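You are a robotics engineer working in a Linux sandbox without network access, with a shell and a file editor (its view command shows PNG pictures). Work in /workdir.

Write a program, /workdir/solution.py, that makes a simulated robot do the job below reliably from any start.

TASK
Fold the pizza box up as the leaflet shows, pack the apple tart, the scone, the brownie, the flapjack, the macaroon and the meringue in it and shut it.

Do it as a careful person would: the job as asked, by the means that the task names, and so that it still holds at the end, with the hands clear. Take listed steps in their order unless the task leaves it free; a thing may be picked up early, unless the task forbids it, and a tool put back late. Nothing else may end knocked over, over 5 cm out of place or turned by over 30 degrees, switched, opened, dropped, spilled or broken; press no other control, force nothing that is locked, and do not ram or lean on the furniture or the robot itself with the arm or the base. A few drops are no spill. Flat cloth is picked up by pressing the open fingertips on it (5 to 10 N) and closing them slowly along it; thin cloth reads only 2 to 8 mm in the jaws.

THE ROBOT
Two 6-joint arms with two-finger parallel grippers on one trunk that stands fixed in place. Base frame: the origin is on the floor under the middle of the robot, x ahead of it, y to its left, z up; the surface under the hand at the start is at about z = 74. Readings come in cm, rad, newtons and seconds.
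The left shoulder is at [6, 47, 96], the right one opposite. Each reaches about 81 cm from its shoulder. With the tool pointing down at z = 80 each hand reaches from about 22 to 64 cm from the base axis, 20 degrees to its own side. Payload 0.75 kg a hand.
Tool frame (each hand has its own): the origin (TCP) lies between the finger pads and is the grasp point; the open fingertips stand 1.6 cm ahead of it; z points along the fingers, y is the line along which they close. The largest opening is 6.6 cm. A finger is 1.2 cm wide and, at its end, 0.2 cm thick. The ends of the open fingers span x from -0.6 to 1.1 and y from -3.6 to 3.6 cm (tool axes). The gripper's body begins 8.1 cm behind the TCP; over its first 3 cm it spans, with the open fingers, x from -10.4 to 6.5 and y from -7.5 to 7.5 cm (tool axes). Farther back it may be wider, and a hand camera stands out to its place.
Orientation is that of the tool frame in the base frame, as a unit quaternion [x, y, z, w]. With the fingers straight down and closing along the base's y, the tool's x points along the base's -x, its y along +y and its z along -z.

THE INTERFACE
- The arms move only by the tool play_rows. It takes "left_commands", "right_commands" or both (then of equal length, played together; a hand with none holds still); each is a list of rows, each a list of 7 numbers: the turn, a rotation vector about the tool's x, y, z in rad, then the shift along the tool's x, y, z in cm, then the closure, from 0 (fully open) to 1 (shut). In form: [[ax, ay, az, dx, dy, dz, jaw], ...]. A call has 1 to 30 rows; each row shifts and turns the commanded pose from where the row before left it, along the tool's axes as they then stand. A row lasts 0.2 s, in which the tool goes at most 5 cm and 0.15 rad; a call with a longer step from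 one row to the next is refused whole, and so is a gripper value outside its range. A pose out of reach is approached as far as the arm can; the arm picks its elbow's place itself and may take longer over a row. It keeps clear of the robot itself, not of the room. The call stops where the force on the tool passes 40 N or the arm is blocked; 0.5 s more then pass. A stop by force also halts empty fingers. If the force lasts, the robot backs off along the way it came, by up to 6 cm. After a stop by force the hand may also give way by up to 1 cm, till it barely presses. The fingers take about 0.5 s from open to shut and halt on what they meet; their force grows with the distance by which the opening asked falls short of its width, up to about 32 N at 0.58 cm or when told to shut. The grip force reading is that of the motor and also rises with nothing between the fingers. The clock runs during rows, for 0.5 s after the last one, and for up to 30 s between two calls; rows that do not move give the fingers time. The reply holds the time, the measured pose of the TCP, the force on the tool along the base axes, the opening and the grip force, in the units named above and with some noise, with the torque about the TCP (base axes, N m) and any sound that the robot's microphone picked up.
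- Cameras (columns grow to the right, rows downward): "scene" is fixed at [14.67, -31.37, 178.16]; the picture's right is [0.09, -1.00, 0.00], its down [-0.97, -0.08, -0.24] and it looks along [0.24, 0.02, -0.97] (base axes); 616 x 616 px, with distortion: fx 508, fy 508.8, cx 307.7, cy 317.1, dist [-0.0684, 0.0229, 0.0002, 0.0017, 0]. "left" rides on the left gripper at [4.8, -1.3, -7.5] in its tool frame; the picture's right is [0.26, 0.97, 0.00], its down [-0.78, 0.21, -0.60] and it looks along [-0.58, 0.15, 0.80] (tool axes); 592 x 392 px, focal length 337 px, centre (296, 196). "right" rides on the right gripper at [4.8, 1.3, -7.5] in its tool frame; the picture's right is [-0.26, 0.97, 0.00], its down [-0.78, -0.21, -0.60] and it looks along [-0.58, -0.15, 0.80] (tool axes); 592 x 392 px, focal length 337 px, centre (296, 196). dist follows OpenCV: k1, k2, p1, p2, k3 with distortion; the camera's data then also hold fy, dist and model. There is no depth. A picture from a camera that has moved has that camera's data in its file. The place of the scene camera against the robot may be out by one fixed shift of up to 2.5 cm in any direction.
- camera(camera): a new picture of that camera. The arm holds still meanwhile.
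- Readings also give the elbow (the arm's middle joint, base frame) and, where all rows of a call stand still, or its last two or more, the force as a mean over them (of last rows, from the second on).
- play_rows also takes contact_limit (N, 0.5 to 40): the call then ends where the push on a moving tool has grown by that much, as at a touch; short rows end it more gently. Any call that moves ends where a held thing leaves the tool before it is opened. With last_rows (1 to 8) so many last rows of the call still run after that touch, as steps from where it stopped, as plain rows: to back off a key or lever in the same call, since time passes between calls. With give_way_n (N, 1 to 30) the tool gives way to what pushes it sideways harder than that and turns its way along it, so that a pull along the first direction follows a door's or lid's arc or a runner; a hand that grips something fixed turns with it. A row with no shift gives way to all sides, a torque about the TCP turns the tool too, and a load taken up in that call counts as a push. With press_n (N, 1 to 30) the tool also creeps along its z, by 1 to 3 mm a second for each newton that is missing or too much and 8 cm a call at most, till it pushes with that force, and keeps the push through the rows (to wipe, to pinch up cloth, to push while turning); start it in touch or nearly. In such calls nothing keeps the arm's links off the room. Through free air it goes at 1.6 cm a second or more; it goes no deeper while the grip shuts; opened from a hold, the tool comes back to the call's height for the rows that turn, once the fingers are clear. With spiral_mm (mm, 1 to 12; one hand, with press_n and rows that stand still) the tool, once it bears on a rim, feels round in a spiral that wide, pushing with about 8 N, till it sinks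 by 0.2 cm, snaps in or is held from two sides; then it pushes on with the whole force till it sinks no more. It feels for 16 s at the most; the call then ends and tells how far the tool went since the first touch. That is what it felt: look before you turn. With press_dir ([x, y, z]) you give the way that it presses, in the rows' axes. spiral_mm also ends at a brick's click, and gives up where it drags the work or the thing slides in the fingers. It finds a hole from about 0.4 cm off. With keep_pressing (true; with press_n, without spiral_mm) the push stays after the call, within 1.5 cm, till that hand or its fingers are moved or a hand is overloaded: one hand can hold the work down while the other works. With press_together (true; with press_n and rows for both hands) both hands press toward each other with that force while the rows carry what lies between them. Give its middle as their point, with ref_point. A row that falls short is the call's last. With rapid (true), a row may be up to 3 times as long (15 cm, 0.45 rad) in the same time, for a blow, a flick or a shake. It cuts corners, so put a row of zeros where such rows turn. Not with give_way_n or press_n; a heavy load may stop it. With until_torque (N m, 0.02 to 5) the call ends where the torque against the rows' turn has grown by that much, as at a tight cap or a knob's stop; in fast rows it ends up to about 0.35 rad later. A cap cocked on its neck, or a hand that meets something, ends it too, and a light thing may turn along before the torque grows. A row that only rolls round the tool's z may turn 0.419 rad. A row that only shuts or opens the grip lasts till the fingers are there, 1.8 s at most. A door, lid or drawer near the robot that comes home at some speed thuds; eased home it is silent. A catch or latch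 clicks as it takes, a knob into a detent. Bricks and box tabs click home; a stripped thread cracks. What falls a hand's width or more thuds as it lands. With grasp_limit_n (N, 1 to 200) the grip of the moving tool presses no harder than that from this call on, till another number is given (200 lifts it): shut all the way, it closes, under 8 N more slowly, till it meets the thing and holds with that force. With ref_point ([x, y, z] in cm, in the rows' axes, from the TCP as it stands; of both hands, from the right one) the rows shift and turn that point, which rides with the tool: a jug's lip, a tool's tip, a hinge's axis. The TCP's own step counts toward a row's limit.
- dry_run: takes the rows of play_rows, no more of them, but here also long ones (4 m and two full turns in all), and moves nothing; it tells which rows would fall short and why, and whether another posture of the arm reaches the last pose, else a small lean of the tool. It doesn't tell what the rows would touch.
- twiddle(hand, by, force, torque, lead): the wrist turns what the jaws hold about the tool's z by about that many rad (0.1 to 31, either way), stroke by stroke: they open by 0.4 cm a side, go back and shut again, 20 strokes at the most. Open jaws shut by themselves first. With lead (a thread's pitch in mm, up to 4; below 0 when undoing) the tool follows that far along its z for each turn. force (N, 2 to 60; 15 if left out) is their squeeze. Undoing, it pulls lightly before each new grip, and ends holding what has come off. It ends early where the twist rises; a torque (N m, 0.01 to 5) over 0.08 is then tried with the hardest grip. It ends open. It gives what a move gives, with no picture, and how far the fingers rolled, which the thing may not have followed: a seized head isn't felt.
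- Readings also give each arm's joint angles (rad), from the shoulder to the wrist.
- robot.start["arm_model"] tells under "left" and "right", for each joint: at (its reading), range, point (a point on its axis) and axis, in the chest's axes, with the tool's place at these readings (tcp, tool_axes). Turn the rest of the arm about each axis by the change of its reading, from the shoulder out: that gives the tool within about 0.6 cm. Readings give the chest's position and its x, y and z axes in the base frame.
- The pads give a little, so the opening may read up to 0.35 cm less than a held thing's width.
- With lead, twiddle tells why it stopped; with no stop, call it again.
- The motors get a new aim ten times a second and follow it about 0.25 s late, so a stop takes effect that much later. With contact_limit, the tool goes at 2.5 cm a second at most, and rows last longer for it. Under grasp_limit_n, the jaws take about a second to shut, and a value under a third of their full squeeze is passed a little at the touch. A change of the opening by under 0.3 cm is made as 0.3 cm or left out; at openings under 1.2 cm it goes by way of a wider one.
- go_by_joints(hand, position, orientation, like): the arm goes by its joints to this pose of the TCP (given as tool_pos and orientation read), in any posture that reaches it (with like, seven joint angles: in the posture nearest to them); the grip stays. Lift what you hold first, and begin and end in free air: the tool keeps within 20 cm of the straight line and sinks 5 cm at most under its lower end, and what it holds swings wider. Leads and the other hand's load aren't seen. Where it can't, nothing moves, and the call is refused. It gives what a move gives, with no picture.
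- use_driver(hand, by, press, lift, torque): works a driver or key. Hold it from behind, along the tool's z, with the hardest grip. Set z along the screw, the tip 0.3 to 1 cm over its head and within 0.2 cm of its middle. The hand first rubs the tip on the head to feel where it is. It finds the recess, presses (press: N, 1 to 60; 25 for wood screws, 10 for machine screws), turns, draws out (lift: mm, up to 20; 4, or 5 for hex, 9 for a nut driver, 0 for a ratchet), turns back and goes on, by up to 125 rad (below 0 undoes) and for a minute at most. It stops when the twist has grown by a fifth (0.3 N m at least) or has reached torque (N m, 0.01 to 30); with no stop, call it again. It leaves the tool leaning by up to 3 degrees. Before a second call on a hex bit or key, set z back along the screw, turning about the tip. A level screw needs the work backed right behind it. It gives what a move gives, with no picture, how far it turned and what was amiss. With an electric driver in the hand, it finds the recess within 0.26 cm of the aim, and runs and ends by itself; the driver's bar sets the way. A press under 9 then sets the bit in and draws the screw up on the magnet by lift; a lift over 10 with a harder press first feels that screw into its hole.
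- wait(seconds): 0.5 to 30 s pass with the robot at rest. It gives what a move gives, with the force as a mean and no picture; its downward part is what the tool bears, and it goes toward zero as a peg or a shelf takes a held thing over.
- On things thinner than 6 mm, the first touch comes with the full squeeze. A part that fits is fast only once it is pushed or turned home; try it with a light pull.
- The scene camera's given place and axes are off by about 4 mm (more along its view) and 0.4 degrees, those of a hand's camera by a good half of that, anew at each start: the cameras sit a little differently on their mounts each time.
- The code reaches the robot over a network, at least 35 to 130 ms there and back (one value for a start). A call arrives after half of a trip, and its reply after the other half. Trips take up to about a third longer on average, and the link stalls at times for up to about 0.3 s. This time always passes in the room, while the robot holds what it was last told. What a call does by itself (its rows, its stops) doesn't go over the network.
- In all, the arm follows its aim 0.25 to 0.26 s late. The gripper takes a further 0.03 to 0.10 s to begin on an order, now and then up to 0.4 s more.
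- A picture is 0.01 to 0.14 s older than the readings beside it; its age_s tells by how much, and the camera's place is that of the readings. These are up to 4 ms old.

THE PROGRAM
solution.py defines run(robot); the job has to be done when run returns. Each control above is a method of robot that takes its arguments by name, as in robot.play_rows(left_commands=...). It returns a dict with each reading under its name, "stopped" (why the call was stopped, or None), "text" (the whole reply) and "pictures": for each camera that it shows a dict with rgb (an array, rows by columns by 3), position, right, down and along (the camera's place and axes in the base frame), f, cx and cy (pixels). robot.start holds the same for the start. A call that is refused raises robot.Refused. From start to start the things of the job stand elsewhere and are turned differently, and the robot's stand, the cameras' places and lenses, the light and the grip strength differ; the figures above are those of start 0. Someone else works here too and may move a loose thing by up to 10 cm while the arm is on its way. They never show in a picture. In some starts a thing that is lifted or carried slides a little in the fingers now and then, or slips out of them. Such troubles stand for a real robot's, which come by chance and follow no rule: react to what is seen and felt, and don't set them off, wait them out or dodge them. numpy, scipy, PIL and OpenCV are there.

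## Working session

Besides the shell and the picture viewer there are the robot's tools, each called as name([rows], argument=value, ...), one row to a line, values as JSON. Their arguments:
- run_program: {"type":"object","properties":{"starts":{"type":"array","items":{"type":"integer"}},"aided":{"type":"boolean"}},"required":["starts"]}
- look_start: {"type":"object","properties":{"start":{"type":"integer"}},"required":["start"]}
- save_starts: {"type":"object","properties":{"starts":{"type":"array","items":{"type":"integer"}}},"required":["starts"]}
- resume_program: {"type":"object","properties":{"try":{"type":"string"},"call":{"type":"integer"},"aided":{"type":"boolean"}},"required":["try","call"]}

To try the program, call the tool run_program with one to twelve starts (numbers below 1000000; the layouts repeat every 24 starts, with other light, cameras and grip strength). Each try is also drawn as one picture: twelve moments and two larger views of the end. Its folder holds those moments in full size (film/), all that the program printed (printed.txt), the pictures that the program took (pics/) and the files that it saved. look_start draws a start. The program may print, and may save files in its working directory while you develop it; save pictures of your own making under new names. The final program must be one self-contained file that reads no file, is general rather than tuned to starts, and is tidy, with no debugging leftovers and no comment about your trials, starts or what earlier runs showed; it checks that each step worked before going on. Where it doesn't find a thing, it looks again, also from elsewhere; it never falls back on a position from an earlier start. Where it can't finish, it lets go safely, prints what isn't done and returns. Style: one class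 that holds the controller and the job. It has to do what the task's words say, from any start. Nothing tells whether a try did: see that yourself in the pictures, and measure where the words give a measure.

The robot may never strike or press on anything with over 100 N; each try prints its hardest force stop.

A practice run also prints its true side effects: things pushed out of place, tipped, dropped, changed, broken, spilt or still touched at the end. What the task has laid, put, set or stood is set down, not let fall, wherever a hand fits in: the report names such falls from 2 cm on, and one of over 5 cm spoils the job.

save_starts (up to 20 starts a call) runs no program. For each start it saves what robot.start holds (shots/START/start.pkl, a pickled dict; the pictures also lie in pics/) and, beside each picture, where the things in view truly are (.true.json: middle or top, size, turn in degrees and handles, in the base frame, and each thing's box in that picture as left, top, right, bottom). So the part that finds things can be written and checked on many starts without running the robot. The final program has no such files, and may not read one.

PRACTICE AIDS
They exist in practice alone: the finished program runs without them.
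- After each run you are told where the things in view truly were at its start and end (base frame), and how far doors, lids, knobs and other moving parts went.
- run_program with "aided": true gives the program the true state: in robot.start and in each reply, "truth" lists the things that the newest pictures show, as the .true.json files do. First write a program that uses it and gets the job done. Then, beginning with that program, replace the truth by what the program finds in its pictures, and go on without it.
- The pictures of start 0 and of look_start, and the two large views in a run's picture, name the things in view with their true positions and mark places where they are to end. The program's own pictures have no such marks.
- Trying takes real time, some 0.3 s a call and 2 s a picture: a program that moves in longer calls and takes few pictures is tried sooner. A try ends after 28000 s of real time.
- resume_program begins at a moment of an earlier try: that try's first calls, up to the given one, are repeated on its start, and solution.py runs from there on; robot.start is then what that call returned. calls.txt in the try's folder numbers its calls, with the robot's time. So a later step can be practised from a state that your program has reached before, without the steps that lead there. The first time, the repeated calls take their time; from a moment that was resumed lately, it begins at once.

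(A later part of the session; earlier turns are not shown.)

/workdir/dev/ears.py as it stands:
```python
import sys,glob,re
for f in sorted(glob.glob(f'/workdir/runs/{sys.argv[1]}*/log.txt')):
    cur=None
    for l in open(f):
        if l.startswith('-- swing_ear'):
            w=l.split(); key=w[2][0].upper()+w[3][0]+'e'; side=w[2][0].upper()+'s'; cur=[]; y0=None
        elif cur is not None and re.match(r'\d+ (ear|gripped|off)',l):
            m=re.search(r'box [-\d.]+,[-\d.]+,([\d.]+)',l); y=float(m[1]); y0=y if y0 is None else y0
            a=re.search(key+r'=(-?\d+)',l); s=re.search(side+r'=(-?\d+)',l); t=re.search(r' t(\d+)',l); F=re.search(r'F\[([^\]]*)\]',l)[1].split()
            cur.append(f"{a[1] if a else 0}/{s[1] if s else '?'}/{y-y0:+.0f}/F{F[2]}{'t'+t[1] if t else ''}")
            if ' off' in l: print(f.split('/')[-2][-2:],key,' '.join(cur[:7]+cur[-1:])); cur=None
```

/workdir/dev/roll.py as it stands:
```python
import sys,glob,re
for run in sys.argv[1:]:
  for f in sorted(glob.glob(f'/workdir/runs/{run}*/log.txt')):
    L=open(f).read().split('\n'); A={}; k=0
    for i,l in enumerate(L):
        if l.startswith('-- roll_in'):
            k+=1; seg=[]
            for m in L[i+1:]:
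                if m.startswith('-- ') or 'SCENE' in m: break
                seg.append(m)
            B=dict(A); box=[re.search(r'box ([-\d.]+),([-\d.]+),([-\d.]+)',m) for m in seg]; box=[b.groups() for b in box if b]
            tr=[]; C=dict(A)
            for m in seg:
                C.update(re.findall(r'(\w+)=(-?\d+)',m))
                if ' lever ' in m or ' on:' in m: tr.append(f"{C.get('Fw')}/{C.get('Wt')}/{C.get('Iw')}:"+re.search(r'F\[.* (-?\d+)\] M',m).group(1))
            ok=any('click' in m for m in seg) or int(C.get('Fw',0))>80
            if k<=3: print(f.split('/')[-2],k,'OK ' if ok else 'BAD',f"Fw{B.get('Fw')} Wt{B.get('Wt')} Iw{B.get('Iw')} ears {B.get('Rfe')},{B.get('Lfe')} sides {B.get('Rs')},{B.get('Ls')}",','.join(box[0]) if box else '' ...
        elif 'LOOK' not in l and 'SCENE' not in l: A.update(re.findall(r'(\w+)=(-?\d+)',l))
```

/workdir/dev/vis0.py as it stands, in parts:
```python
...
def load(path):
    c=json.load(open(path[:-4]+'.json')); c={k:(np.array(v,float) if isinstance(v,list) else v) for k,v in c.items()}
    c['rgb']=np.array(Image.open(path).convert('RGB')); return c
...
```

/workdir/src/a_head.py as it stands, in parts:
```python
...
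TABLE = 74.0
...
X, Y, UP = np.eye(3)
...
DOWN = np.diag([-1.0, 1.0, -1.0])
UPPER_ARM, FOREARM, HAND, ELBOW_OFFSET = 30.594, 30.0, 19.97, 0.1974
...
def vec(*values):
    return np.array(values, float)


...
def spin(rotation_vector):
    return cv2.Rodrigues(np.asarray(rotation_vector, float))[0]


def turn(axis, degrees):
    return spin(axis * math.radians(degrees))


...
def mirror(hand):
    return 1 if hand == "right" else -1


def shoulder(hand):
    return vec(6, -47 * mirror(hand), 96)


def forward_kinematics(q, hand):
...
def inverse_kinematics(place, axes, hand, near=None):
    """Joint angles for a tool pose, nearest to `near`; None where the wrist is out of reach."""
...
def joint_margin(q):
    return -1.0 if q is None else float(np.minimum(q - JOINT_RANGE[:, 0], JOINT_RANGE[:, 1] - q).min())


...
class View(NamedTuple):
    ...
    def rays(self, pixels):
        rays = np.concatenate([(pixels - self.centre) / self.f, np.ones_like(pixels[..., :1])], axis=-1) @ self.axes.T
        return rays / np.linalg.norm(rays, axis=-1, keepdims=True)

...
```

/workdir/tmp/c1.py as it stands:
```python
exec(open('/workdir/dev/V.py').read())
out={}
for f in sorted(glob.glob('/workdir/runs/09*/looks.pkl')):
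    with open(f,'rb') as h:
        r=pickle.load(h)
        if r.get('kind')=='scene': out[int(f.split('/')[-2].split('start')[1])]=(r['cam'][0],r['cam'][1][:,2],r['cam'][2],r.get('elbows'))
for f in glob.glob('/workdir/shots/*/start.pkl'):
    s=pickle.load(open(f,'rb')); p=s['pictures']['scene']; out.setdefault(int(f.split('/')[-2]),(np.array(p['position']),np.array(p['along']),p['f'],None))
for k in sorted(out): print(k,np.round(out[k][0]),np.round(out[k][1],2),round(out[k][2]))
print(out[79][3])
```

```bash
cd /workdir; for s in 73 81 80 74; do echo == $s; awk '/mark crease_front/{p=1} /mark lock_front/{p=0} p' runs/094_start$s/log.txt | grep -A4 'fold_over front' | grep -v '^--$' | head -16| sed -E 's/ (Rs|Ls|Rbe|Lbe)=[0-9-]+//g; s/ M\[[^]]*\]//; s/box [^ ]*//' | cut -c1-150; done; python3 dev/roll.py 093 | cut -c1-170
```

```text
== 73
-- fold_over front wall 45.0 97 t=804
538 down inset 2.2 to 97 lean 30: op 6.54/0 F[1 3 19] [0.3 2.3 0.2][0.3 -4.3 0.2]  Fw=44 Wt=60 Lfe=86 Iw=27 Rfe=85
542 folded: op 3.99/0 F[0 3 20] [0.2 2.1 0.3][0.3 -1.3 2.2]  Fw=90 Wt=60 Lfe=91 Iw=27 Rfe=91
545 off: op 6.61/0 F[0 0 -3] [0.6 2.2 6.4][0.6 -4.4 6.4]  Fw=49 Wt=60 Lfe=86 Iw=27 Rfe=85
546 SCENE55 a0 q 0.93 n 285 err [-0.2  -0.07] 0.2 Fw=50 Lid=0 
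-- fold_over front wall 55.2 97 t=884
596 down inset 2.9 to 97 lean 30: op 6.58/0 F[1 2 14] [0.4 2.9 0.2][0.3 -3.6 0.2]  Fw=52 Wt=61 Lfe=88 Iw=53 Rfe=88
600 folded: op 4.65/2 F[0 3 22] [0.3 2.9 0.2][0.3 -1.2 2.5]  Fw=91 Wt=57 Lfe=92 Iw=53 Rfe=92
603 off: op 6.61/0 F[-1 0 -3] [0.8 3.1 6.3][0.7 -3.5 6.3]  Fw=52 Wt=57 Lfe=88 Iw=53 Rfe=88
604 SCENE60 a0 q 0.84 n 264 err [-0.13 -0.12] 0.2 Fw=50 Lid=0 
-- fold_over front wall 54.8 97 t=968
659 down inset 2.9 to 97 lean 30: op 6.54/0 F[3 3 17] [0.1 2.6 0.2][0.1 -3.9 0.2]  Fw=52 Wt=60 Lfe=89 Iw=53 Rfe=86
663 folded: op 4.51/0 F[1 3 19] [0. 2.6 0.3][0. -1.3 2.5]  Fw=90 Wt=57 Lfe=90 Iw=52 Rfe=90
666 off: op 6.61/0 F[0 1 -2] [0.5 2.8 6.3][0.5 -3.8 6.2]  Fw=52 Wt=57 Lfe=89 Iw=52 Rfe=86
667 SCENE69 a0 q 0.85 n 261 err [-0.17 -0.04] 0.4 Fw=50 Lid=0 
-- fold_over front wall 55.1 97 t=1032
== 81
-- fold_over front wall 37.7 97 t=855
568 down inset 1.8 to 97 lean 30: op 6.53/0 F[1 3 16] [-0. 1.9 0.2][-0. -4.6 0.2]  Rfe=86 Fw=39 Wt=52 Iw=48 Lfe=90
572 folded: op 3.71/2 F[0 4 19] [-0.1 1.7 0.3][-0.1 -1.5 2.2]  Rfe=92 Fw=90 Wt=37 Iw=59 Lfe=92
575 off: op 6.59/0 F[-1 0 -3] [0.4 1.8 6.4][0.3 -4.7 6.4]  Rfe=86 Fw=48 Wt=42 Iw=55 Lfe=90
576 SCENE59 a0 q 0.89 n 146 err [ 0.13 -0.11] -0.4 Fw=50 Lid=0 
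-- fold_over front wall 51.3 97 t=946
637 down inset 2.7 to 97 lean 30: op 6.54/0 F[2 3 15] [0.2 2.5 0.2][0.1 -4. 0.2]  Rfe=86 Fw=48 Wt=52 Iw=55 Lfe=90
641 folded: op 4.34/0 F[1 3 20] [0.1 2.5 0.3][0.1 -1.3 2.4]  Rfe=90 Fw=90 Wt=48 Iw=55 Lfe=90
644 off: op 6.58/0 F[0 0 -2] [0.4 2.8 6.4][0.3 -3.8 6.3]  Rfe=86 Fw=51 Wt=48 Iw=55 Lfe=90
645 SCENE68 a0 q 0.91 n 158 err [-0.02 -0.12] -0.3 Fw=50 Lid=0 
-- fold_over front wall 53.2 97 t=1008
685 down inset 2.8 to 97 lean 30: op 6.56/0 F[0 2 17] [0.3 2.6 0.3][0.2 -4. 0.3]  Rfe=88 Fw=51 Wt=52 Iw=55 Lfe=90
689 folded: op 4.46/0 F[1 3 19] [0.3 2.6 0.3][0.3 -1.2 2.5]  Rfe=90 Fw=90 Wt=49 Iw=55 Lfe=90
692 off: op 6.59/0 F[0 0 -2] [0.6 2.8 6.4][0.5 -3.8 6.4]  Rfe=88 Fw=52 Wt=49 Iw=55 Lfe=90
693 SCENE73 a0 q 0.88 n 151 err [-0.02 -0.14] -0.3 Fw=50 Lid=0 
-- fold_over front wall 53.9 97 t=1101
== 80
-- fold_over front wall 39.5 97 t=844
544 down inset 1.9 to 97 lean 30: op 6.55/0 F[1 3 20] [0.2 1.9 0.2][0.1 -4.6 0.2]  Fw=39 Rfe=85 Wt=36 Iw=58 Lfe=87
548 folded: op 3.80/3 F[-1 2 23] [0.2 1.9 0.3][0.2 -1.4 2.2]  Fw=91 Rfe=97 Wt=33 Iw=59 Lfe=97
551 off: op 6.55/0 F[0 1 -3] [0.3 2. 6.6][0.2 -4.6 6.5]  Fw=49 Rfe=85 Wt=33 Iw=59 Lfe=87
552 SCENE59 a0 q 0.68 n 91 err [-0.05 -0.29] -0.2 Fw=50 Lid=0 
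== 74
-- fold_over front wall 47.2 97 t=852
521 down inset 2.4 to 97 lean 30: op 6.54/0 F[-2 1 20] [0.1 2.3 0.4][-0. -4.3 0.4]  Rfe=87 Fw=48 Wt=47 Iw=36
525 folded: op 4.15/1 F[0 3 21] [0.1 2.2 0.4][0.1 -1.4 2.5]  Rfe=92 Fw=91 Wt=47 Iw=36
528 off: op 6.60/0 F[0 -1 -3] [0.2 2.3 6.8][0.1 -4.3 6.8]  Rfe=87 Fw=51 Wt=47 Iw=36
529 SCENE53 a0 q 0.91 n 182 err [0.03 0.18] -0.6 Fw=50 Lid=0 
093_start60 1 OK  Fw50 Wt46 Iw39 ears 86,86 sides 89,88 40.7,-46.1,180.8 | 50/53/43:2 60/59/47:0 65/60/48:-2 66/63/50:-1 73/64/54:2 78/66/55:2 80/61/65:2 84/66/70:3 87/76
093_start61 1 OK  Fw52 Wt41 Iw32 ears 80,80 sides 80,80 39.4,-46.0,179.8 | 52/49/40:2 60/58/45:4 70/57/47:2 76/57/47:2 85/57/48:4 89/57/50:8 79/65/57:7 83/66/64:0 86/73/6
093_start62 1 OK  Fw49 Wt50 Iw35 ears 86,79 sides 88,82 39.3,-49.7,183.2 | 49/54/35:2 55/61/38:-1 63/64/39:0 71/64/40:2 75/68/44:2 79/71/45:0 81/70/54:2 86/75/66:2 87/85/
093_start63 1 BAD Fw51 Wt33 Iw51 ears 88,85 sides 92,87 42.5,-44.7,178.7 | 51/34/59:2 57/40/68:0 61/42/73:-2 66/43/75:0 70/43/78:3 74/44/79:5 78/31/94:9 73/29/93:15 73/33
093_start63 2 BAD Fw52 Wt38 Iw64 ears 88,89 sides 91,92 43.0,-47.7,178.1 | 52/38/64:1 53/40/68:0 54/41/70:1 50/43/74:2 46/45/78:5 47/45/78:13 48/45/78:22 48/45/78:24 49/4
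093_start63 3 BAD Fw52 Wt38 Iw64 ears 86,88 sides 85,91 42.0,-44.5,179.6 | 52/38/64:1 55/40/69:0 54/41/70:0 51/43/73:3 49/46/76:6 50/46/76:13 52/45/77:20 53/45/77:20 53/4
093_start64 1 BAD Fw45 Wt46 Iw35 ears 79,80 sides 81,82 38.5,-46.2,182.6 | 45/57/39:2 54/63/43:0 57/62/43:5 59/62/44:12 58/59/47:22 58/62/44:22 55/63/45:18 55/64/48:31 55
093_start64 2 BAD Fw50 Wt50 Iw38 ears 88,80 sides 91,90 42.4,-44.3,179.3 | 50/52/38:2 60/60/41:-1 64/63/43:-1 66/66/45:-2 70/69/47:1 70/66/52:8 71/64/55:13 72/63/56:13 72
093_start64 3 OK  Fw51 Wt52 Iw38 ears 87,80 sides 90,90 42.0,-47.7,181.3 | 51/55/38:2 63/61/41:-2 66/64/44:-2 68/67/46:-2 70/69/48:3 71/63/55:11 72/60/60:17 71/59/60:18 7
093_start65 1 OK  Fw53 Wt24 Iw53 ears 86,78 sides 89,77 42.7,-44.6,178.4 | 52/24/63:1 58/30/74:4 68/30/74:1 79/29/74:1 88/29/74:4 91/30/73:9 80/35/85:4 82/38/90:0 84/40/9
093_start66 1 OK  Fw48 Wt47 Iw43 ears 86,86 sides 88,89 38.8,-46.5,182.1 | 48/53/45:2 58/58/48:-1 60/60/50:-1 65/62/52:-1 73/63/54:1 76/63/58:3 80/54/73:0 84/61/73:5 87/7
093_start67 1 OK  Fw51 Wt46 Iw38 ears 86,86 sides 89,88 39.5,-48.0,182.0 | 51/51/41:1 60/60/47:1 66/61/49:-3 67/64/50:0 74/65/54:1 76/64/57:4 81/61/68:1 85/67/69:4 87/77/
093_start68 1 OK  Fw52 Wt50 Iw27 ears 86,86 sides 88,88 40.3,-46.3,181.4 | 52/53/33:2 58/64/39:2 65/66/40:-2 70/68/41:0 75/70/43:2 80/72/44:1 84/77/47:2 90/84/50:2 88/91/
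093_start69 1 BAD Fw51 Wt43 Iw41 ears 80,87 sides 81,87 38.6,-47.7,183.8 | 51/43/42:2 54/51/51:1 54/52/53:-1 59/53/53:5 64/52/54:13 62/52/55:21 50/58/53:22 49/57/55:23 48
093_start69 2 BAD Fw52 Wt49 Iw51 ears 88,87 sides 91,88 42.4,-44.7,178.8 | 52/49/51:2 51/52/51:0 47/55/53:1 42/58/56:1 39/61/59:1 39/64/59:5 40/65/59:11 43/62/60:25 43/62
093_start69 3 BAD Fw52 Wt49 Iw51 ears 86,87 sides 89,88 42.5,-50.0,181.5 | 52/49/51:1 50/52/51:3 44/55/54:0 43/57/56:1 39/61/59:0 40/63/59:7 40/65/59:15 43/62/60:26 43/63
093_start70 1 OK  Fw51 Wt50 Iw40 ears 87,86 sides 89,88 38.5,-47.8,182.4 | 51/54/40:3 62/60/44:-1 65/62/46:0 67/65/48:0 74/66/51:1 77/67/53:3 81/62/65:5 85/73/63:0 87/82/
093_start71 1 OK  Fw49 Wt44 Iw44 ears 88,85 sides 92,88 42.1,-44.4,180.1 | 48/52/47:3 60/56/50:-1 64/59/53:-1 65/60/54:-1 72/62/56:2 76/63/58:2 80/57/68:6 84/41/92:13 84/
```

```bash
cd /workdir; python3 dev/ears.py 094 | grep back | cut -c1-220
```

```text
(no output)
```

```bash
cd /workdir; cat dev/ears.py; awk '/mark lock_front/{p=1} /mark fold_ears_back/{p=0} p' runs/094_start76/log.txt | sed -E 's/ (Fw|Wt|Iw)=[0-9-]+//g; s/ M\[[^]]*\]//' | cut -c1-150 | head -32
```

```text
import sys,glob,re
for f in sorted(glob.glob(f'/workdir/runs/{sys.argv[1]}*/log.txt')):
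    cur=None
    for l in open(f):
        if l.startswith('-- swing_ear'):
            w=l.split(); key=w[2][0].upper()+w[3][0]+'e'; side=w[2][0].upper()+'s'; cur=[]; y0=None
        elif cur is not None and re.match(r'\d+ (ear|gripped|off)',l):
            m=re.search(r'box [-\d.]+,[-\d.]+,([\d.]+)',l); y=float(m[1]); y0=y if y0 is None else y0
            a=re.search(key+r'=(-?\d+)',l); s=re.search(side+r'=(-?\d+)',l); t=re.search(r' t(\d+)',l); F=re.search(r'F\[([^\]]*)\]',l)[1].split()
            cur.append(f"{a[1] if a else 0}/{s[1] if s else '?'}/{y-y0:+.0f}/F{F[2]}{'t'+t[1] if t else ''}")
            if ' off' in l: print(f.split('/')[-2][-2:],key,' '.join(cur[:7]+cur[-1:])); cur=None
== mark lock_front at call 559, t=906.5
560 SCENE57 a1 q 0.80 n 283 err [-0.19  0.06] 0.5 Lid=0 
-- slide_box right side 42 -44 180 t=906
562 astride: op 4.19/0 F[0 -1 1] [2.3 4.1 2.9][-1.8 4. 2.9] box 39.4,-50.6,182.0 Rs=91 Ls=90 Rbe=-23
563 gripped: op 0.18/33 F[0 -1 7] [-0. 4. 2.8][-0.2 4. 2.8] box 39.0,-50.6,182.3 Rs=91 Ls=90 Rbe=-23
564 carried: op 0.18/32 F[1 -2 3] [-0. 4. 2.8][-0.2 4. 2.8] box 41.9,-44.2,180.0 Rs=91 Ls=90 Rbe=-23
567 SCENE58 a1 q 0.89 n 364 err [-0.05  0.07] 0.2 Lid=0 
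568 SCENE59 a0 q 0.86 n 287 err [-0.16  0.08] 0.4 Lid=0 
571 LOOK60 q 0.85 err [0.01 0.06] 0.5 Rbe=-23/-23 Rs=92/91 
-- swing_ear right back ear 158 t=929
573 astride: op 2.99/0 F[0 -2 2] [3.1 3.5 3. ][0.3 4.6 3. ] box 41.9,-44.2,180.0 Rs=91 Ls=90 Rbe=-23 Lbe=-42
574 gripped: op 0.18/33 F[1 0 3] [1.8 4.1 2.9][1.6 4.1 2.9] box 41.9,-44.1,179.9 Rs=91 Ls=90 Rbe=-23 Lbe=-42
575 ear -23 0.00: op 0.18/34 F[2 -2 -1] [1.8 4. 3.3][1.6 4.1 3.3] box 42.0,-44.1,179.9 z74.3 t1 Rs=91 Ls=90 Rbe=-24 Lbe=-42
576 ear 16 0.00: op 0.18/33 F[0 1 1] [0.3 4.5 3.2][0.2 4.5 3.2] box 37.4,-41.1,201.1 z74.4 t0 Rs=91 Ls=90 Rbe=-5 Lbe=-42
577 ear 56 0.12: op 0.18/33 F[-4 1 4] [-2.3 4. 2.7][-2.5 3.9 2.7] box 36.6,-40.9,203.5 z74.7 t3 Rs=91 Ls=90 Bw=2 Rbe=31 Lbe=-42
578 ear 95 0.25: op 0.19/33 F[2 -2 4] [-3.4 3.1 2.7][-3.6 2.9 2.7] box 31.8,-40.4,224.2 z74.4 t2 Rs=92 Ls=90 Rbe=49 Lbe=-42
579 ear 126 0.38: op 0.18/33 F[1 -2 4] [-4.5 0.8 2.7][-4.6 0.6 2.7] box 31.8,-40.4,224.2 z74.3 t1 Rs=92 Ls=90 Rbe=82 Lbe=-42
580 ear 158 0.40: op 0.19/33 F[0 -1 8] [-4.3 -1.6 2.8][-4.2 -1.8 2.8] box 31.8,-40.4,224.2 Rs=92 Ls=90 Rbe=113 Lbe=-42
581 ear 158 0.40: op 0.18/33 F[0 -1 9] [-4.3 -1.6 2.8][-4.2 -1.8 2.8] box 31.8,-40.4,224.2 Rs=92 Ls=90 Rbe=113 Lbe=-42
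582 ear 124 0.18: op 0.18/33 F[-6 -1 18] [-4.5 1.1 2.7][-4.6 0.9 2.7] box 31.8,-40.4,224.2 z74.3 t1 Rs=92 Ls=90 Rbe=79 Lbe=-42
583 ear 89 0.19: op 0.18/33 F[-2 1 9] [-3.2 3.3 2.7][-3.4 3.2 2.7] box 31.9,-40.4,224.5 z74.4 t1 Rs=92 Ls=90 Rbe=46 Lbe=-42
584 off: op 2.48/0 F[0 1 -2] [-2.7 4.2 6.6][-4.5 2.5 6.6] box 31.9,-40.4,224.2 Rs=92 Ls=90 Rbe=49 Lbe=-42
585 SCENE61 a0 q 0.03 n 19 err [10.55  1.33] -40.3 Lid=0 REJECTED
587 SCENE62 a1 q 0.88 n 368 err [-0.03  0.04] 0.2 Lid=0 
590 LOOK63 q 0.82 err [0.03 0.1 ] 0.4 Rbe=49/49 Rs=92/92 
-- swing_ear right back ear 161 t=968
592 astride: op 2.98/0 F[1 0 2] [-2.6 4. 3.1][-4.5 1.7 3.1] box 31.9,-40.4,224.2 Rs=92 Ls=90 Rbe=49 Lbe=-42
593 gripped: op 0.19/33 F[1 0 3] [-3.4 2.9 3. ][-3.5 2.8 3. ] box 31.9,-40.4,224.2 Rs=92 Ls=90 Rbe=50 Lbe=-42
594 ear 49 -0.05: op 0.19/33 F[3 0 11] [-3.4 2.9 3. ][-3.6 2.8 3. ] box 31.9,-40.4,224.2 Rs=92 Ls=90 Rbe=50 Lbe=-42
595 ear 73 0.12: op 0.18/33 F[4 -1 2] [-4.3 1.3 2.9][-4.4 1.1 2.9] box 31.8,-40.4,224.0 Rs=92 Ls=90 Rbe=74 Lbe=-42
596 ear 98 0.25: op 0.18/33 F[3 -1 4] [-4.5 -0.5 3. ][-4.5 -0.7 3. ] box 31.9,-40.4,223.6 Rs=92 Ls=90 Rbe=98 Lbe=-42
597 ear 122 0.23: op 0.19/34 F[1 -1 10] [-4. -2.2 3. ][-3.9 -2.3 3. ] box 31.9,-40.4,223.7 Rs=92 Ls=90 Rbe=121 Lbe=-42
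```

```bash
cd /workdir; python3 dev/ears.py 094 | grep 'be ' | cut -c1-200; echo; python3 dev/ears.py 093 | grep 'be ' | cut -c1-200; diff <(sed -n '/def swing_ear/,/def crease_wall_top/p' src_093/d_fold.py) <(sed -n '/def swing_ear/,/def crease_wall_top/p' src/d_fold.py)
```

```text
72 Rbe -36/89/+0/F2 -35/89/+0/F0t1 0/89/+5/F1t1 42/90/+6/F7t2 84/92/+7/F6 117/92/+7/F2 150/92/+7/F8 82/92/+7/F-3
72 Lbe -39/89/+0/F3 -38/90/-0/F0 4/90/+0/F-1 46/91/+0/F5t2 88/92/-0/F8 124/92/-0/F14 152/92/-4/F10t1 85/92/-4/F-3
74 Rbe -42/90/+0/F4 -43/91/+1/F1 0/91/+1/F3t1 42/91/+2/F3t2 86/92/+2/F13t1 120/92/+3/F3 153/92/+3/F7 86/92/+3/F-3
74 Lbe -38/90/+0/F3 -38/91/-0/F-1 5/91/+0/F-2 46/91/+0/F6t2 90/92/+0/F6 124/92/+0/F14 154/92/-1/F13t1 87/91/-1/F-3
75 Rbe -40/90/+0/F3 -40/91/+0/F0 -6/91/+9/F0t1 16/91/+29/F3t3 50/92/+39/F2t1 83/92/+39/F7t1 116/92/+39/F10 51/92/+39/F-2
75 Rbe 51/92/+0/F1 51/92/+0/F11t1 75/92/-1/F0t1 99/92/-1/F4 122/92/-1/F9 142/92/-1/F6 156/92/+3/F11 88/92/+3/F-2
75 Lbe -40/90/+0/F2 -40/91/+0/F0 3/91/-0/F-1 38/92/-6/F5t2 83/92/-6/F8 118/92/-6/F17 153/92/-6/F12 84/92/-6/F-3
76 Rbe -23/91/+0/F3 -24/91/+0/F-1t1 -5/91/+21/F1t0 31/91/+24/F4t3 49/92/+44/F4t2 82/92/+44/F4t1 113/92/+44/F8 49/92/+44/F-2
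76 Rbe 50/92/+0/F3 50/92/+0/F11 74/92/-0/F2 98/92/-1/F4 121/92/-0/F10 141/92/-0/F9 157/91/+0/F10 88/92/-0/F-2
76 Lbe -43/90/+0/F2 -43/91/+0/F0 0/91/+0/F-1t1 42/92/-1/F5t2 87/92/-1/F7 123/92/-1/F13 151/92/-5/F14t1 84/92/-6/F-2
77 Rbe -37/91/+0/F3 -37/91/+0/F1 5/91/+0/F2t1 44/92/+2/F4t2 87/92/+2/F8t1 121/92/+2/F2 153/92/+3/F9 85/92/+3/F-3
77 Lbe -41/92/+0/F2 -41/92/-0/F0 2/92/-1/F0t1 44/91/-0/F4t2 88/92/-0/F6 123/92/-1/F11 155/92/-0/F15t1 87/91/-0/F-2
78 Rbe -42/92/+0/F3 -43/92/+0/F-2 -4/92/+6/F0t1 34/92/+10/F4t2 77/92/+10/F2t1 111/92/+10/F7 145/92/+10/F10 78/92/+10/F-2
78 Rbe 78/92/+0/F1 78/92/+0/F12 96/92/+0/F1 114/92/+0/F6 132/92/+0/F7 145/92/+0/F8 152/92/+6/F8 85/92/+6/F-2
78 Lbe -42/92/+0/F1 -42/91/-0/F-1 0/91/+1/F-1t1 43/91/-0/F3t2 87/92/-1/F6 123/92/-1/F14 151/92/-4/F13t1 85/92/-5/F-4
80 Rbe -43/91/+0/F2 -43/92/+0/F2t1 0/92/+0/F1t1 35/92/+9/F2t2 74/92/+14/F14t2 109/92/+14/F1 143/92/+14/F5 75/92/+14/F-2
80 Rbe 78/92/+0/F2 78/92/+0/F19 96/92/+0/F0 115/92/+0/F7 132/92/+0/F6 146/92/+0/F8 154/91/+4/F8t1 86/92/+4/F-3
80 Lbe -40/91/+0/F3 -40/92/-0/F0 3/92/-0/F-1t1 43/92/-0/F4t2 88/92/-0/F8 123/92/-0/F14 156/92/-0/F12 88/92/-0/F-4
81 Rbe -40/92/+0/F4 -41/92/+0/F0 0/92/+3/F0t1 39/92/+5/F4t2 82/92/+6/F5t1 117/92/+6/F6 151/92/+6/F7 83/92/+6/F-2
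81 Rbe 80/92/+0/F3 80/92/+0/F13 97/92/+0/F0 114/92/+0/F5 131/92/+0/F7 145/92/+0/F9 156/92/+2/F11 89/92/+2/F-3
81 Lbe -42/91/+0/F3 -41/92/-0/F0 2/92/+0/F0t1 36/92/-8/F4t2 81/92/-8/F6t1 116/92/-8/F10 151/92/-8/F14 82/92/-8/F-3
82 Rbe -43/91/+0/F4 -44/92/+0/F1 0/92/+0/F1t1 39/92/+2/F8t2 85/92/+2/F2t1 119/92/+2/F7 154/92/+2/F8 86/92/+2/F-3
82 Lbe -35/92/+0/F2 -35/92/-0/F0 6/92/+0/F-2t1 47/92/-0/F4t1 89/92/-0/F6 124/92/-0/F14 154/92/-1/F14t1 86/92/-2/F-3
83 Rbe -31/89/+0/F3 -30/90/-0/F-2 0/90/+11/F1 38/91/+12/F6t2 80/92/+12/F6t1 112/92/+12/F4 145/92/+12/F7 77/92/+12/F-3
83 Rbe 77/92/+0/F3 77/92/+0/F13 95/92/+0/F0 113/92/+0/F5 130/92/+0/F10 145/92/+0/F10 155/92/+3/F7 88/92/+3/F-2
83 Lbe -21/90/+0/F1 -22/90/+0/F-1 17/90/-0/F-2 56/91/-0/F3t2 95/92/-0/F5 126/92/-0/F14 152/92/-4/F10t1 85/92/-4/F-2

60 Rbe -42/92/+0/F2 -42/92/+0/F8 0/91/+1/F5t1 40/91/+4/F8 73/91/+15/F4 107/91/+15/F5 142/92/+15/F8 78/92/+15/F-3
60 Rbe 79/92/+0/F2 79/92/+0/F15 97/92/-1/F1 114/92/-1/F8 132/92/-1/F8 146/92/-1/F10 156/92/+2/F10t1 90/92/+2/F-2
60 Lbe -37/91/+0/F1 -37/91/+0/F8 5/91/+0/F4 48/91/-0/F5 89/91/-0/F3 124/91/-0/F12 150/92/-5/F11t1 84/91/-6/F-3
61 Rbe -42/90/+0/F4 -42/90/+0/F10t1 0/90/+1/F8t1 42/91/+2/F4t1 85/92/+2/F3 120/92/+2/F7 153/92/+2/F11 86/92/+2/F-2
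61 Lbe -26/92/+0/F3 -25/91/+0/F12t1 15/91/+0/F5 54/91/+0/F4 94/92/+0/F5 126/92/+0/F12 153/92/-2/F16t1 86/92/-4/F-2
62 Rbe -39/90/+0/F1 -39/90/+0/F10 3/90/+1/F3t1 45/91/+1/F6t2 87/92/+1/F8 121/92/+2/F4 154/92/+2/F9 86/92/+2/F-3
62 Lbe -30/90/+0/F2 -29/90/+0/F10t2 0/90/-13/F3t2 -2/90/-54/F5t3 -2/90/-93/F5t4 -3/90/-126/F13t5 -3/91/-161/F14t5 -20/89/-140/F-3
62 Lbe -20/89/+0/F2 -21/89/+0/F9t3 -2/90/-20/F6t3 -3/90/+302/F6t4 -3/91/+261/F8t6 -3/91/+230/F8t6 -3/91/+197/F4t5 -20/90/+219/F-3
63 Rbe -44/91/+0/F3 -44/91/-0/F8 0/91/+0/F8 43/91/+1/F7t1 87/92/+1/F0 121/92/+1/F8 155/92/+1/F7 86/92/+1/F-2
63 Lbe -38/91/+0/F3 -38/91/-0/F11 5/90/+0/F6 47/90/+0/F5 89/91/-0/F7 124/91/+0/F13 152/92/-3/F12t1 86/92/-3/F-2
64 Rbe 5/90/+0/F2 4/90/+0/F9t1 37/90/+1/F6t1 70/91/+1/F5 104/92/+1/F2 130/92/+1/F6 155/92/+1/F8 86/92/+0/F-3
64 Lbe -37/90/+0/F1 -37/90/+0/F10 6/90/+0/F4 49/91/+0/F4 90/91/+0/F2 125/92/+0/F13 150/92/-5/F13t1 84/92/-6/F-2
65 Rbe 16/89/+0/F1 15/89/+0/F10t1 45/90/+0/F5t1 77/91/+0/F8 109/92/+0/F0 133/92/-0/F7 152/92/+2/F11t1 85/92/+2/F-3
65 Lbe -14/89/+0/F3 -13/89/+0/F10t1 24/90/+0/F5t2 60/91/+0/F9t1 98/92/-0/F5 129/92/-0/F14 155/92/-2/F10t1 86/92/-2/F-2
66 Rbe -39/91/+0/F2 -39/91/+0/F9 4/91/+0/F8t1 43/91/+3/F8t1 86/91/+3/F6 119/92/+4/F4 153/92/+4/F6 85/92/+4/F-3
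66 Lbe -40/90/+0/F3 -39/90/+0/F11 4/90/+0/F4 47/91/+0/F5t1 89/91/+0/F7 124/92/+0/F15 155/92/+0/F12t1 87/92/+0/F-2
67 Rbe -44/92/+0/F1 -44/92/-0/F9t1 0/92/-0/F4 42/92/+1/F4 85/92/+2/F10 120/92/+2/F2 154/92/+2/F7 86/92/+2/F-3
67 Lbe -35/90/+0/F2 -35/90/-0/F10t1 8/90/+0/F5t1 49/90/+0/F5t1 90/91/+0/F6 124/92/+0/F11 154/92/+0/F16t2 86/92/-1/F-2
68 Rbe -38/90/+0/F3 -38/90/+0/F13 3/90/+1/F6t1 46/90/+1/F8t1 87/91/+2/F0 121/92/+2/F6 155/92/+2/F10 86/92/+2/F-2
68 Lbe -37/90/+0/F4 -36/90/+0/F12t2 7/90/+0/F5t2 49/91/+0/F7t2 91/92/+0/F6 125/92/+0/F10 154/92/-2/F16t1 86/92/-3/F-2
70 Rbe -42/90/+0/F2 -42/90/+0/F8 0/90/+1/F4 43/91/+1/F8t1 86/92/+1/F8 121/92/+2/F0 153/92/+1/F8 85/92/+1/F-2
70 Rbe 81/92/+0/F3 81/92/+0/F15 98/92/+0/F1 115/92/+0/F3 131/92/+0/F10 146/92/+0/F7 155/92/+2/F8 91/92/+2/F-2
70 Lbe -44/92/+0/F3 -44/91/+0/F12t1 0/91/+0/F6t1 44/91/+0/F3 87/92/+0/F4 122/92/+0/F17 151/92/-3/F14 85/91/-4/F-3
71 Rbe -41/91/+0/F3 -41/91/+0/F6 2/91/+0/F2 44/91/+1/F10 87/91/+2/F1 120/92/+2/F8 154/92/+2/F11 86/92/+2/F-3
71 Lbe -42/92/+0/F2 -41/92/-0/F8t1 2/91/+0/F6t1 44/91/+0/F6t1 79/91/-8/F5 112/92/-10/F9 148/92/-10/F17 82/92/-10/F-3
2c2,4
<         """Takes an ear by its faces and swings it in about its upright crease, pressing the box down so that it stays."""
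---
>         """Takes an ear by its faces and swings it in about its upright crease, pressing the box down so that it stays.
> 
>         Where its lower edge could catch, on the back wall's edge or in a tab's slot, its end is raised instead."""
9c11
<         def holding(fold, opening, finger, height=2.9, force=0.0):
---
>         def holding(fold, opening, finger, height=2.9, force=0.0, raised=0.0):
11,12c13,14
<             axes = np.column_stack([finger * reach, np.cross(-up, finger * reach), -up])
<             return self.finger_aim(hinge + reach * (4.2 - 0.25 * finger) + up * height, axes, 0, opening, force)
---
>             axes = turn(np.cross(reach, up), raised) @ np.column_stack([finger * reach, np.cross(-up, finger * reach), -up])
>             return self.finger_aim(hinge + axes @ vec(4.2 * finger - 0.25, 0, -height), axes, 0, opening, force)
18c20,23
<         folds, rest, height = np.linspace(angle, to, 24), 0.65 * (to - 14), 2.9
---
>         def pressed(fold):
>             return float(np.interp(fold if end > 0 else abs(fold - 92), (15, 34), (0, 1)))
> 
>         folds, rest, sunk = np.linspace(angle, to, 24), 0.65 * (to - 21), 0.0
26,30c31,34
<             self.persist(*(holding(fold, 0, finger, height, 9) for fold in chunk))
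<             height = float(np.clip(height + 0.025 * (self.force()[2] - 9), 2.3, 3.0))
<             self.tell(f'ear {chunk[-1]:.0f} {height:.2f}')
<         self.move(holding(rest, 2.5, finger, height, 5), *[holding(rest, 2.5, finger)] * 2, holding(rest, 2.5, finger, 6.5),
<                   loaded=True, step=1.5)
---
>             self.persist(*(holding(fold, 0, finger, 2.9 - sunk * part, 9 * part, 3 * (1 - part)) for fold in chunk for part in [pressed(fold)]))
>             sunk = float(np.clip(sunk + 0.025 * (9 - self.force()[2]) * (pressed(chunk[-1]) == 1), -0.1, 0.6))
>             self.tell(f'ear {chunk[-1]:.0f} {sunk:.2f}')
>         self.move(*[holding(rest, 2.5, finger)] * 3, holding(rest, 2.5, finger, 6.5), loaded=True, step=1.5)
```

```bash
cd /workdir; rm -rf src_094; cp -r src src_094; cat > tmp/c2.py <<'EOF'
exec(open('/workdir/tmp/c1.py').read().split('for k in sorted')[0])
def arm_balls(q, hand):
    place, axes = forward_kinematics(q, hand)
    elbow = shoulder(hand) + spin(UP * mirror(hand) * q[0]) @ spin(Y * (q[1] + ELBOW_OFFSET)) @ UP * UPPER_ARM
    balls = np.array([(*shoulder(hand), 8), (*elbow, 6.5), (*place - HAND * axes[:, 2], 5), (*place - 10 * axes[:, 2], 8), (*place, 4.5)])
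    return np.linspace(balls[:-1], balls[1:], 8).reshape(-1, 4)
pts=np.array([(x,y,TABLE) for x in range(28,61,8) for y in range(-78,11,8)],float)
def hid(cam,hand,waist,r,z):
    m=mirror(hand); R=turn(UP,m*waist); q=inverse_kinematics(shoulder(hand)+R@vec(r,0,z-96),R@DOWN,hand)
    B=arm_balls(q,hand); rays=pts-cam; rays/=np.linalg.norm(rays,axis=1,keepdims=True)
    return (np.linalg.norm(np.cross(rays[:,None],B[:,:3]-cam),axis=-1)<B[:,3]+2).any(axis=1).sum(),q
C=[(-58,34,104),(-10,28,116),(-35,22,112),(-35,30,116),(-10,20,110),(-60,20,104),(-75,26,100),(20,24,114)]
for c in C: q=hid(out[0][0],'right',*c)[1]; print(c,np.round(q,2),round(joint_margin(q),2))
for k in sorted(out): 
    h=[hid(out[k][0],'right',*c)[0] for c in C]; l=hid(out[k][0],'left',25,28.6,100)[0]
    if h[0]>2 or l>0: print(k,np.round(out[k][0]),*h,'left',l)
EOF
python3 tmp/c2.py; grep -h -i 'leaflet' runs/094_start7[2-9]/printed.txt | head -3; python3 - <<'EOF'
import glob,json
for f in sorted(glob.glob('/workdir/shots/*/pics/000_scene.true.json'))[:24]:
    T=json.load(open(f)); T=T if isinstance(T,list) else T.get('things',T)
    for t in T:
        if 'leaflet' in t['name'] or 'card' in t['name']: print(f.split('/')[3],{k:t[k] for k in t if k in('name','centre','size','yaw')})
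EOF
```

```text
(-58, 34, 104) [-1.01 -0.06  1.71  0.    1.49  0.  ] 0.71
(-10, 28, 116) [-0.17 -0.21  1.47  0.    1.89  0.  ] 0.31
(-35, 22, 112) [-0.61 -0.44  1.8   0.    1.78  0.  ] 0.42
(-35, 30, 116) [-0.61 -0.15  1.4   0.    1.89  0.  ] 0.31
(-10, 20, 110) [-0.17 -0.52  1.92  0.    1.74 -0.  ] 0.46
(-60, 20, 104) [-1.05 -0.53  2.13  0.    1.54 -0.  ] 0.66
(-75, 26, 100) [-1.31 -0.31  2.09  0.    1.35  0.  ] 0.84
(20, 24, 114) [ 0.35 -0.36  1.67  0.    1.83  0.  ] 0.37
1 [  4. -35. 217.] 3 17 10 12 13 2 0 14 left 0
5 [ -3. -37. 211.] 6 19 12 14 14 5 2 19 left 0
11 [ -5. -40. 203.] 7 19 17 17 17 6 4 20 left 0
12 [  8. -67. 204.] 9 20 13 21 12 3 0 16 left 0
13 [  0. -38. 208.] 4 19 12 14 13 4 1 18 left 0
16 [ 34. -98. 152.] 4 12 5 20 5 0 0 1 left 0
17 [  8. -62. 205.] 7 19 13 20 12 3 1 17 left 0
19 [ -5. -31. 203.] 6 18 13 12 16 5 3 20 left 0
23 [ 21. -69. 210.] 5 14 6 13 7 1 0 12 left 0
60 [  3. -41. 208.] 4 19 12 14 13 4 1 16 left 0
61 [ 12. -47. 211.] 3 17 10 12 10 2 0 14 left 0
68 [ 14. -57. 178.] 4 23 17 21 16 3 0 26 left 0
72 [-11. -49. 205.] 11 20 20 19 18 11 7 20 left 0
73 [ -13. -101.  139.] 23 9 12 10 10 34 46 9 left 0
79 [  12. -102.  138.] 47 1 18 8 9 18 15 0 left 0
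82 [ -1. -59. 206.] 10 21 16 22 14 7 3 18 left 0
7 {'name': 'leaflet', 'centre': [73.4, -35.3, 87.3], 'size': [42.0, 19.3, 26.5], 'yaw': -77.0}
```

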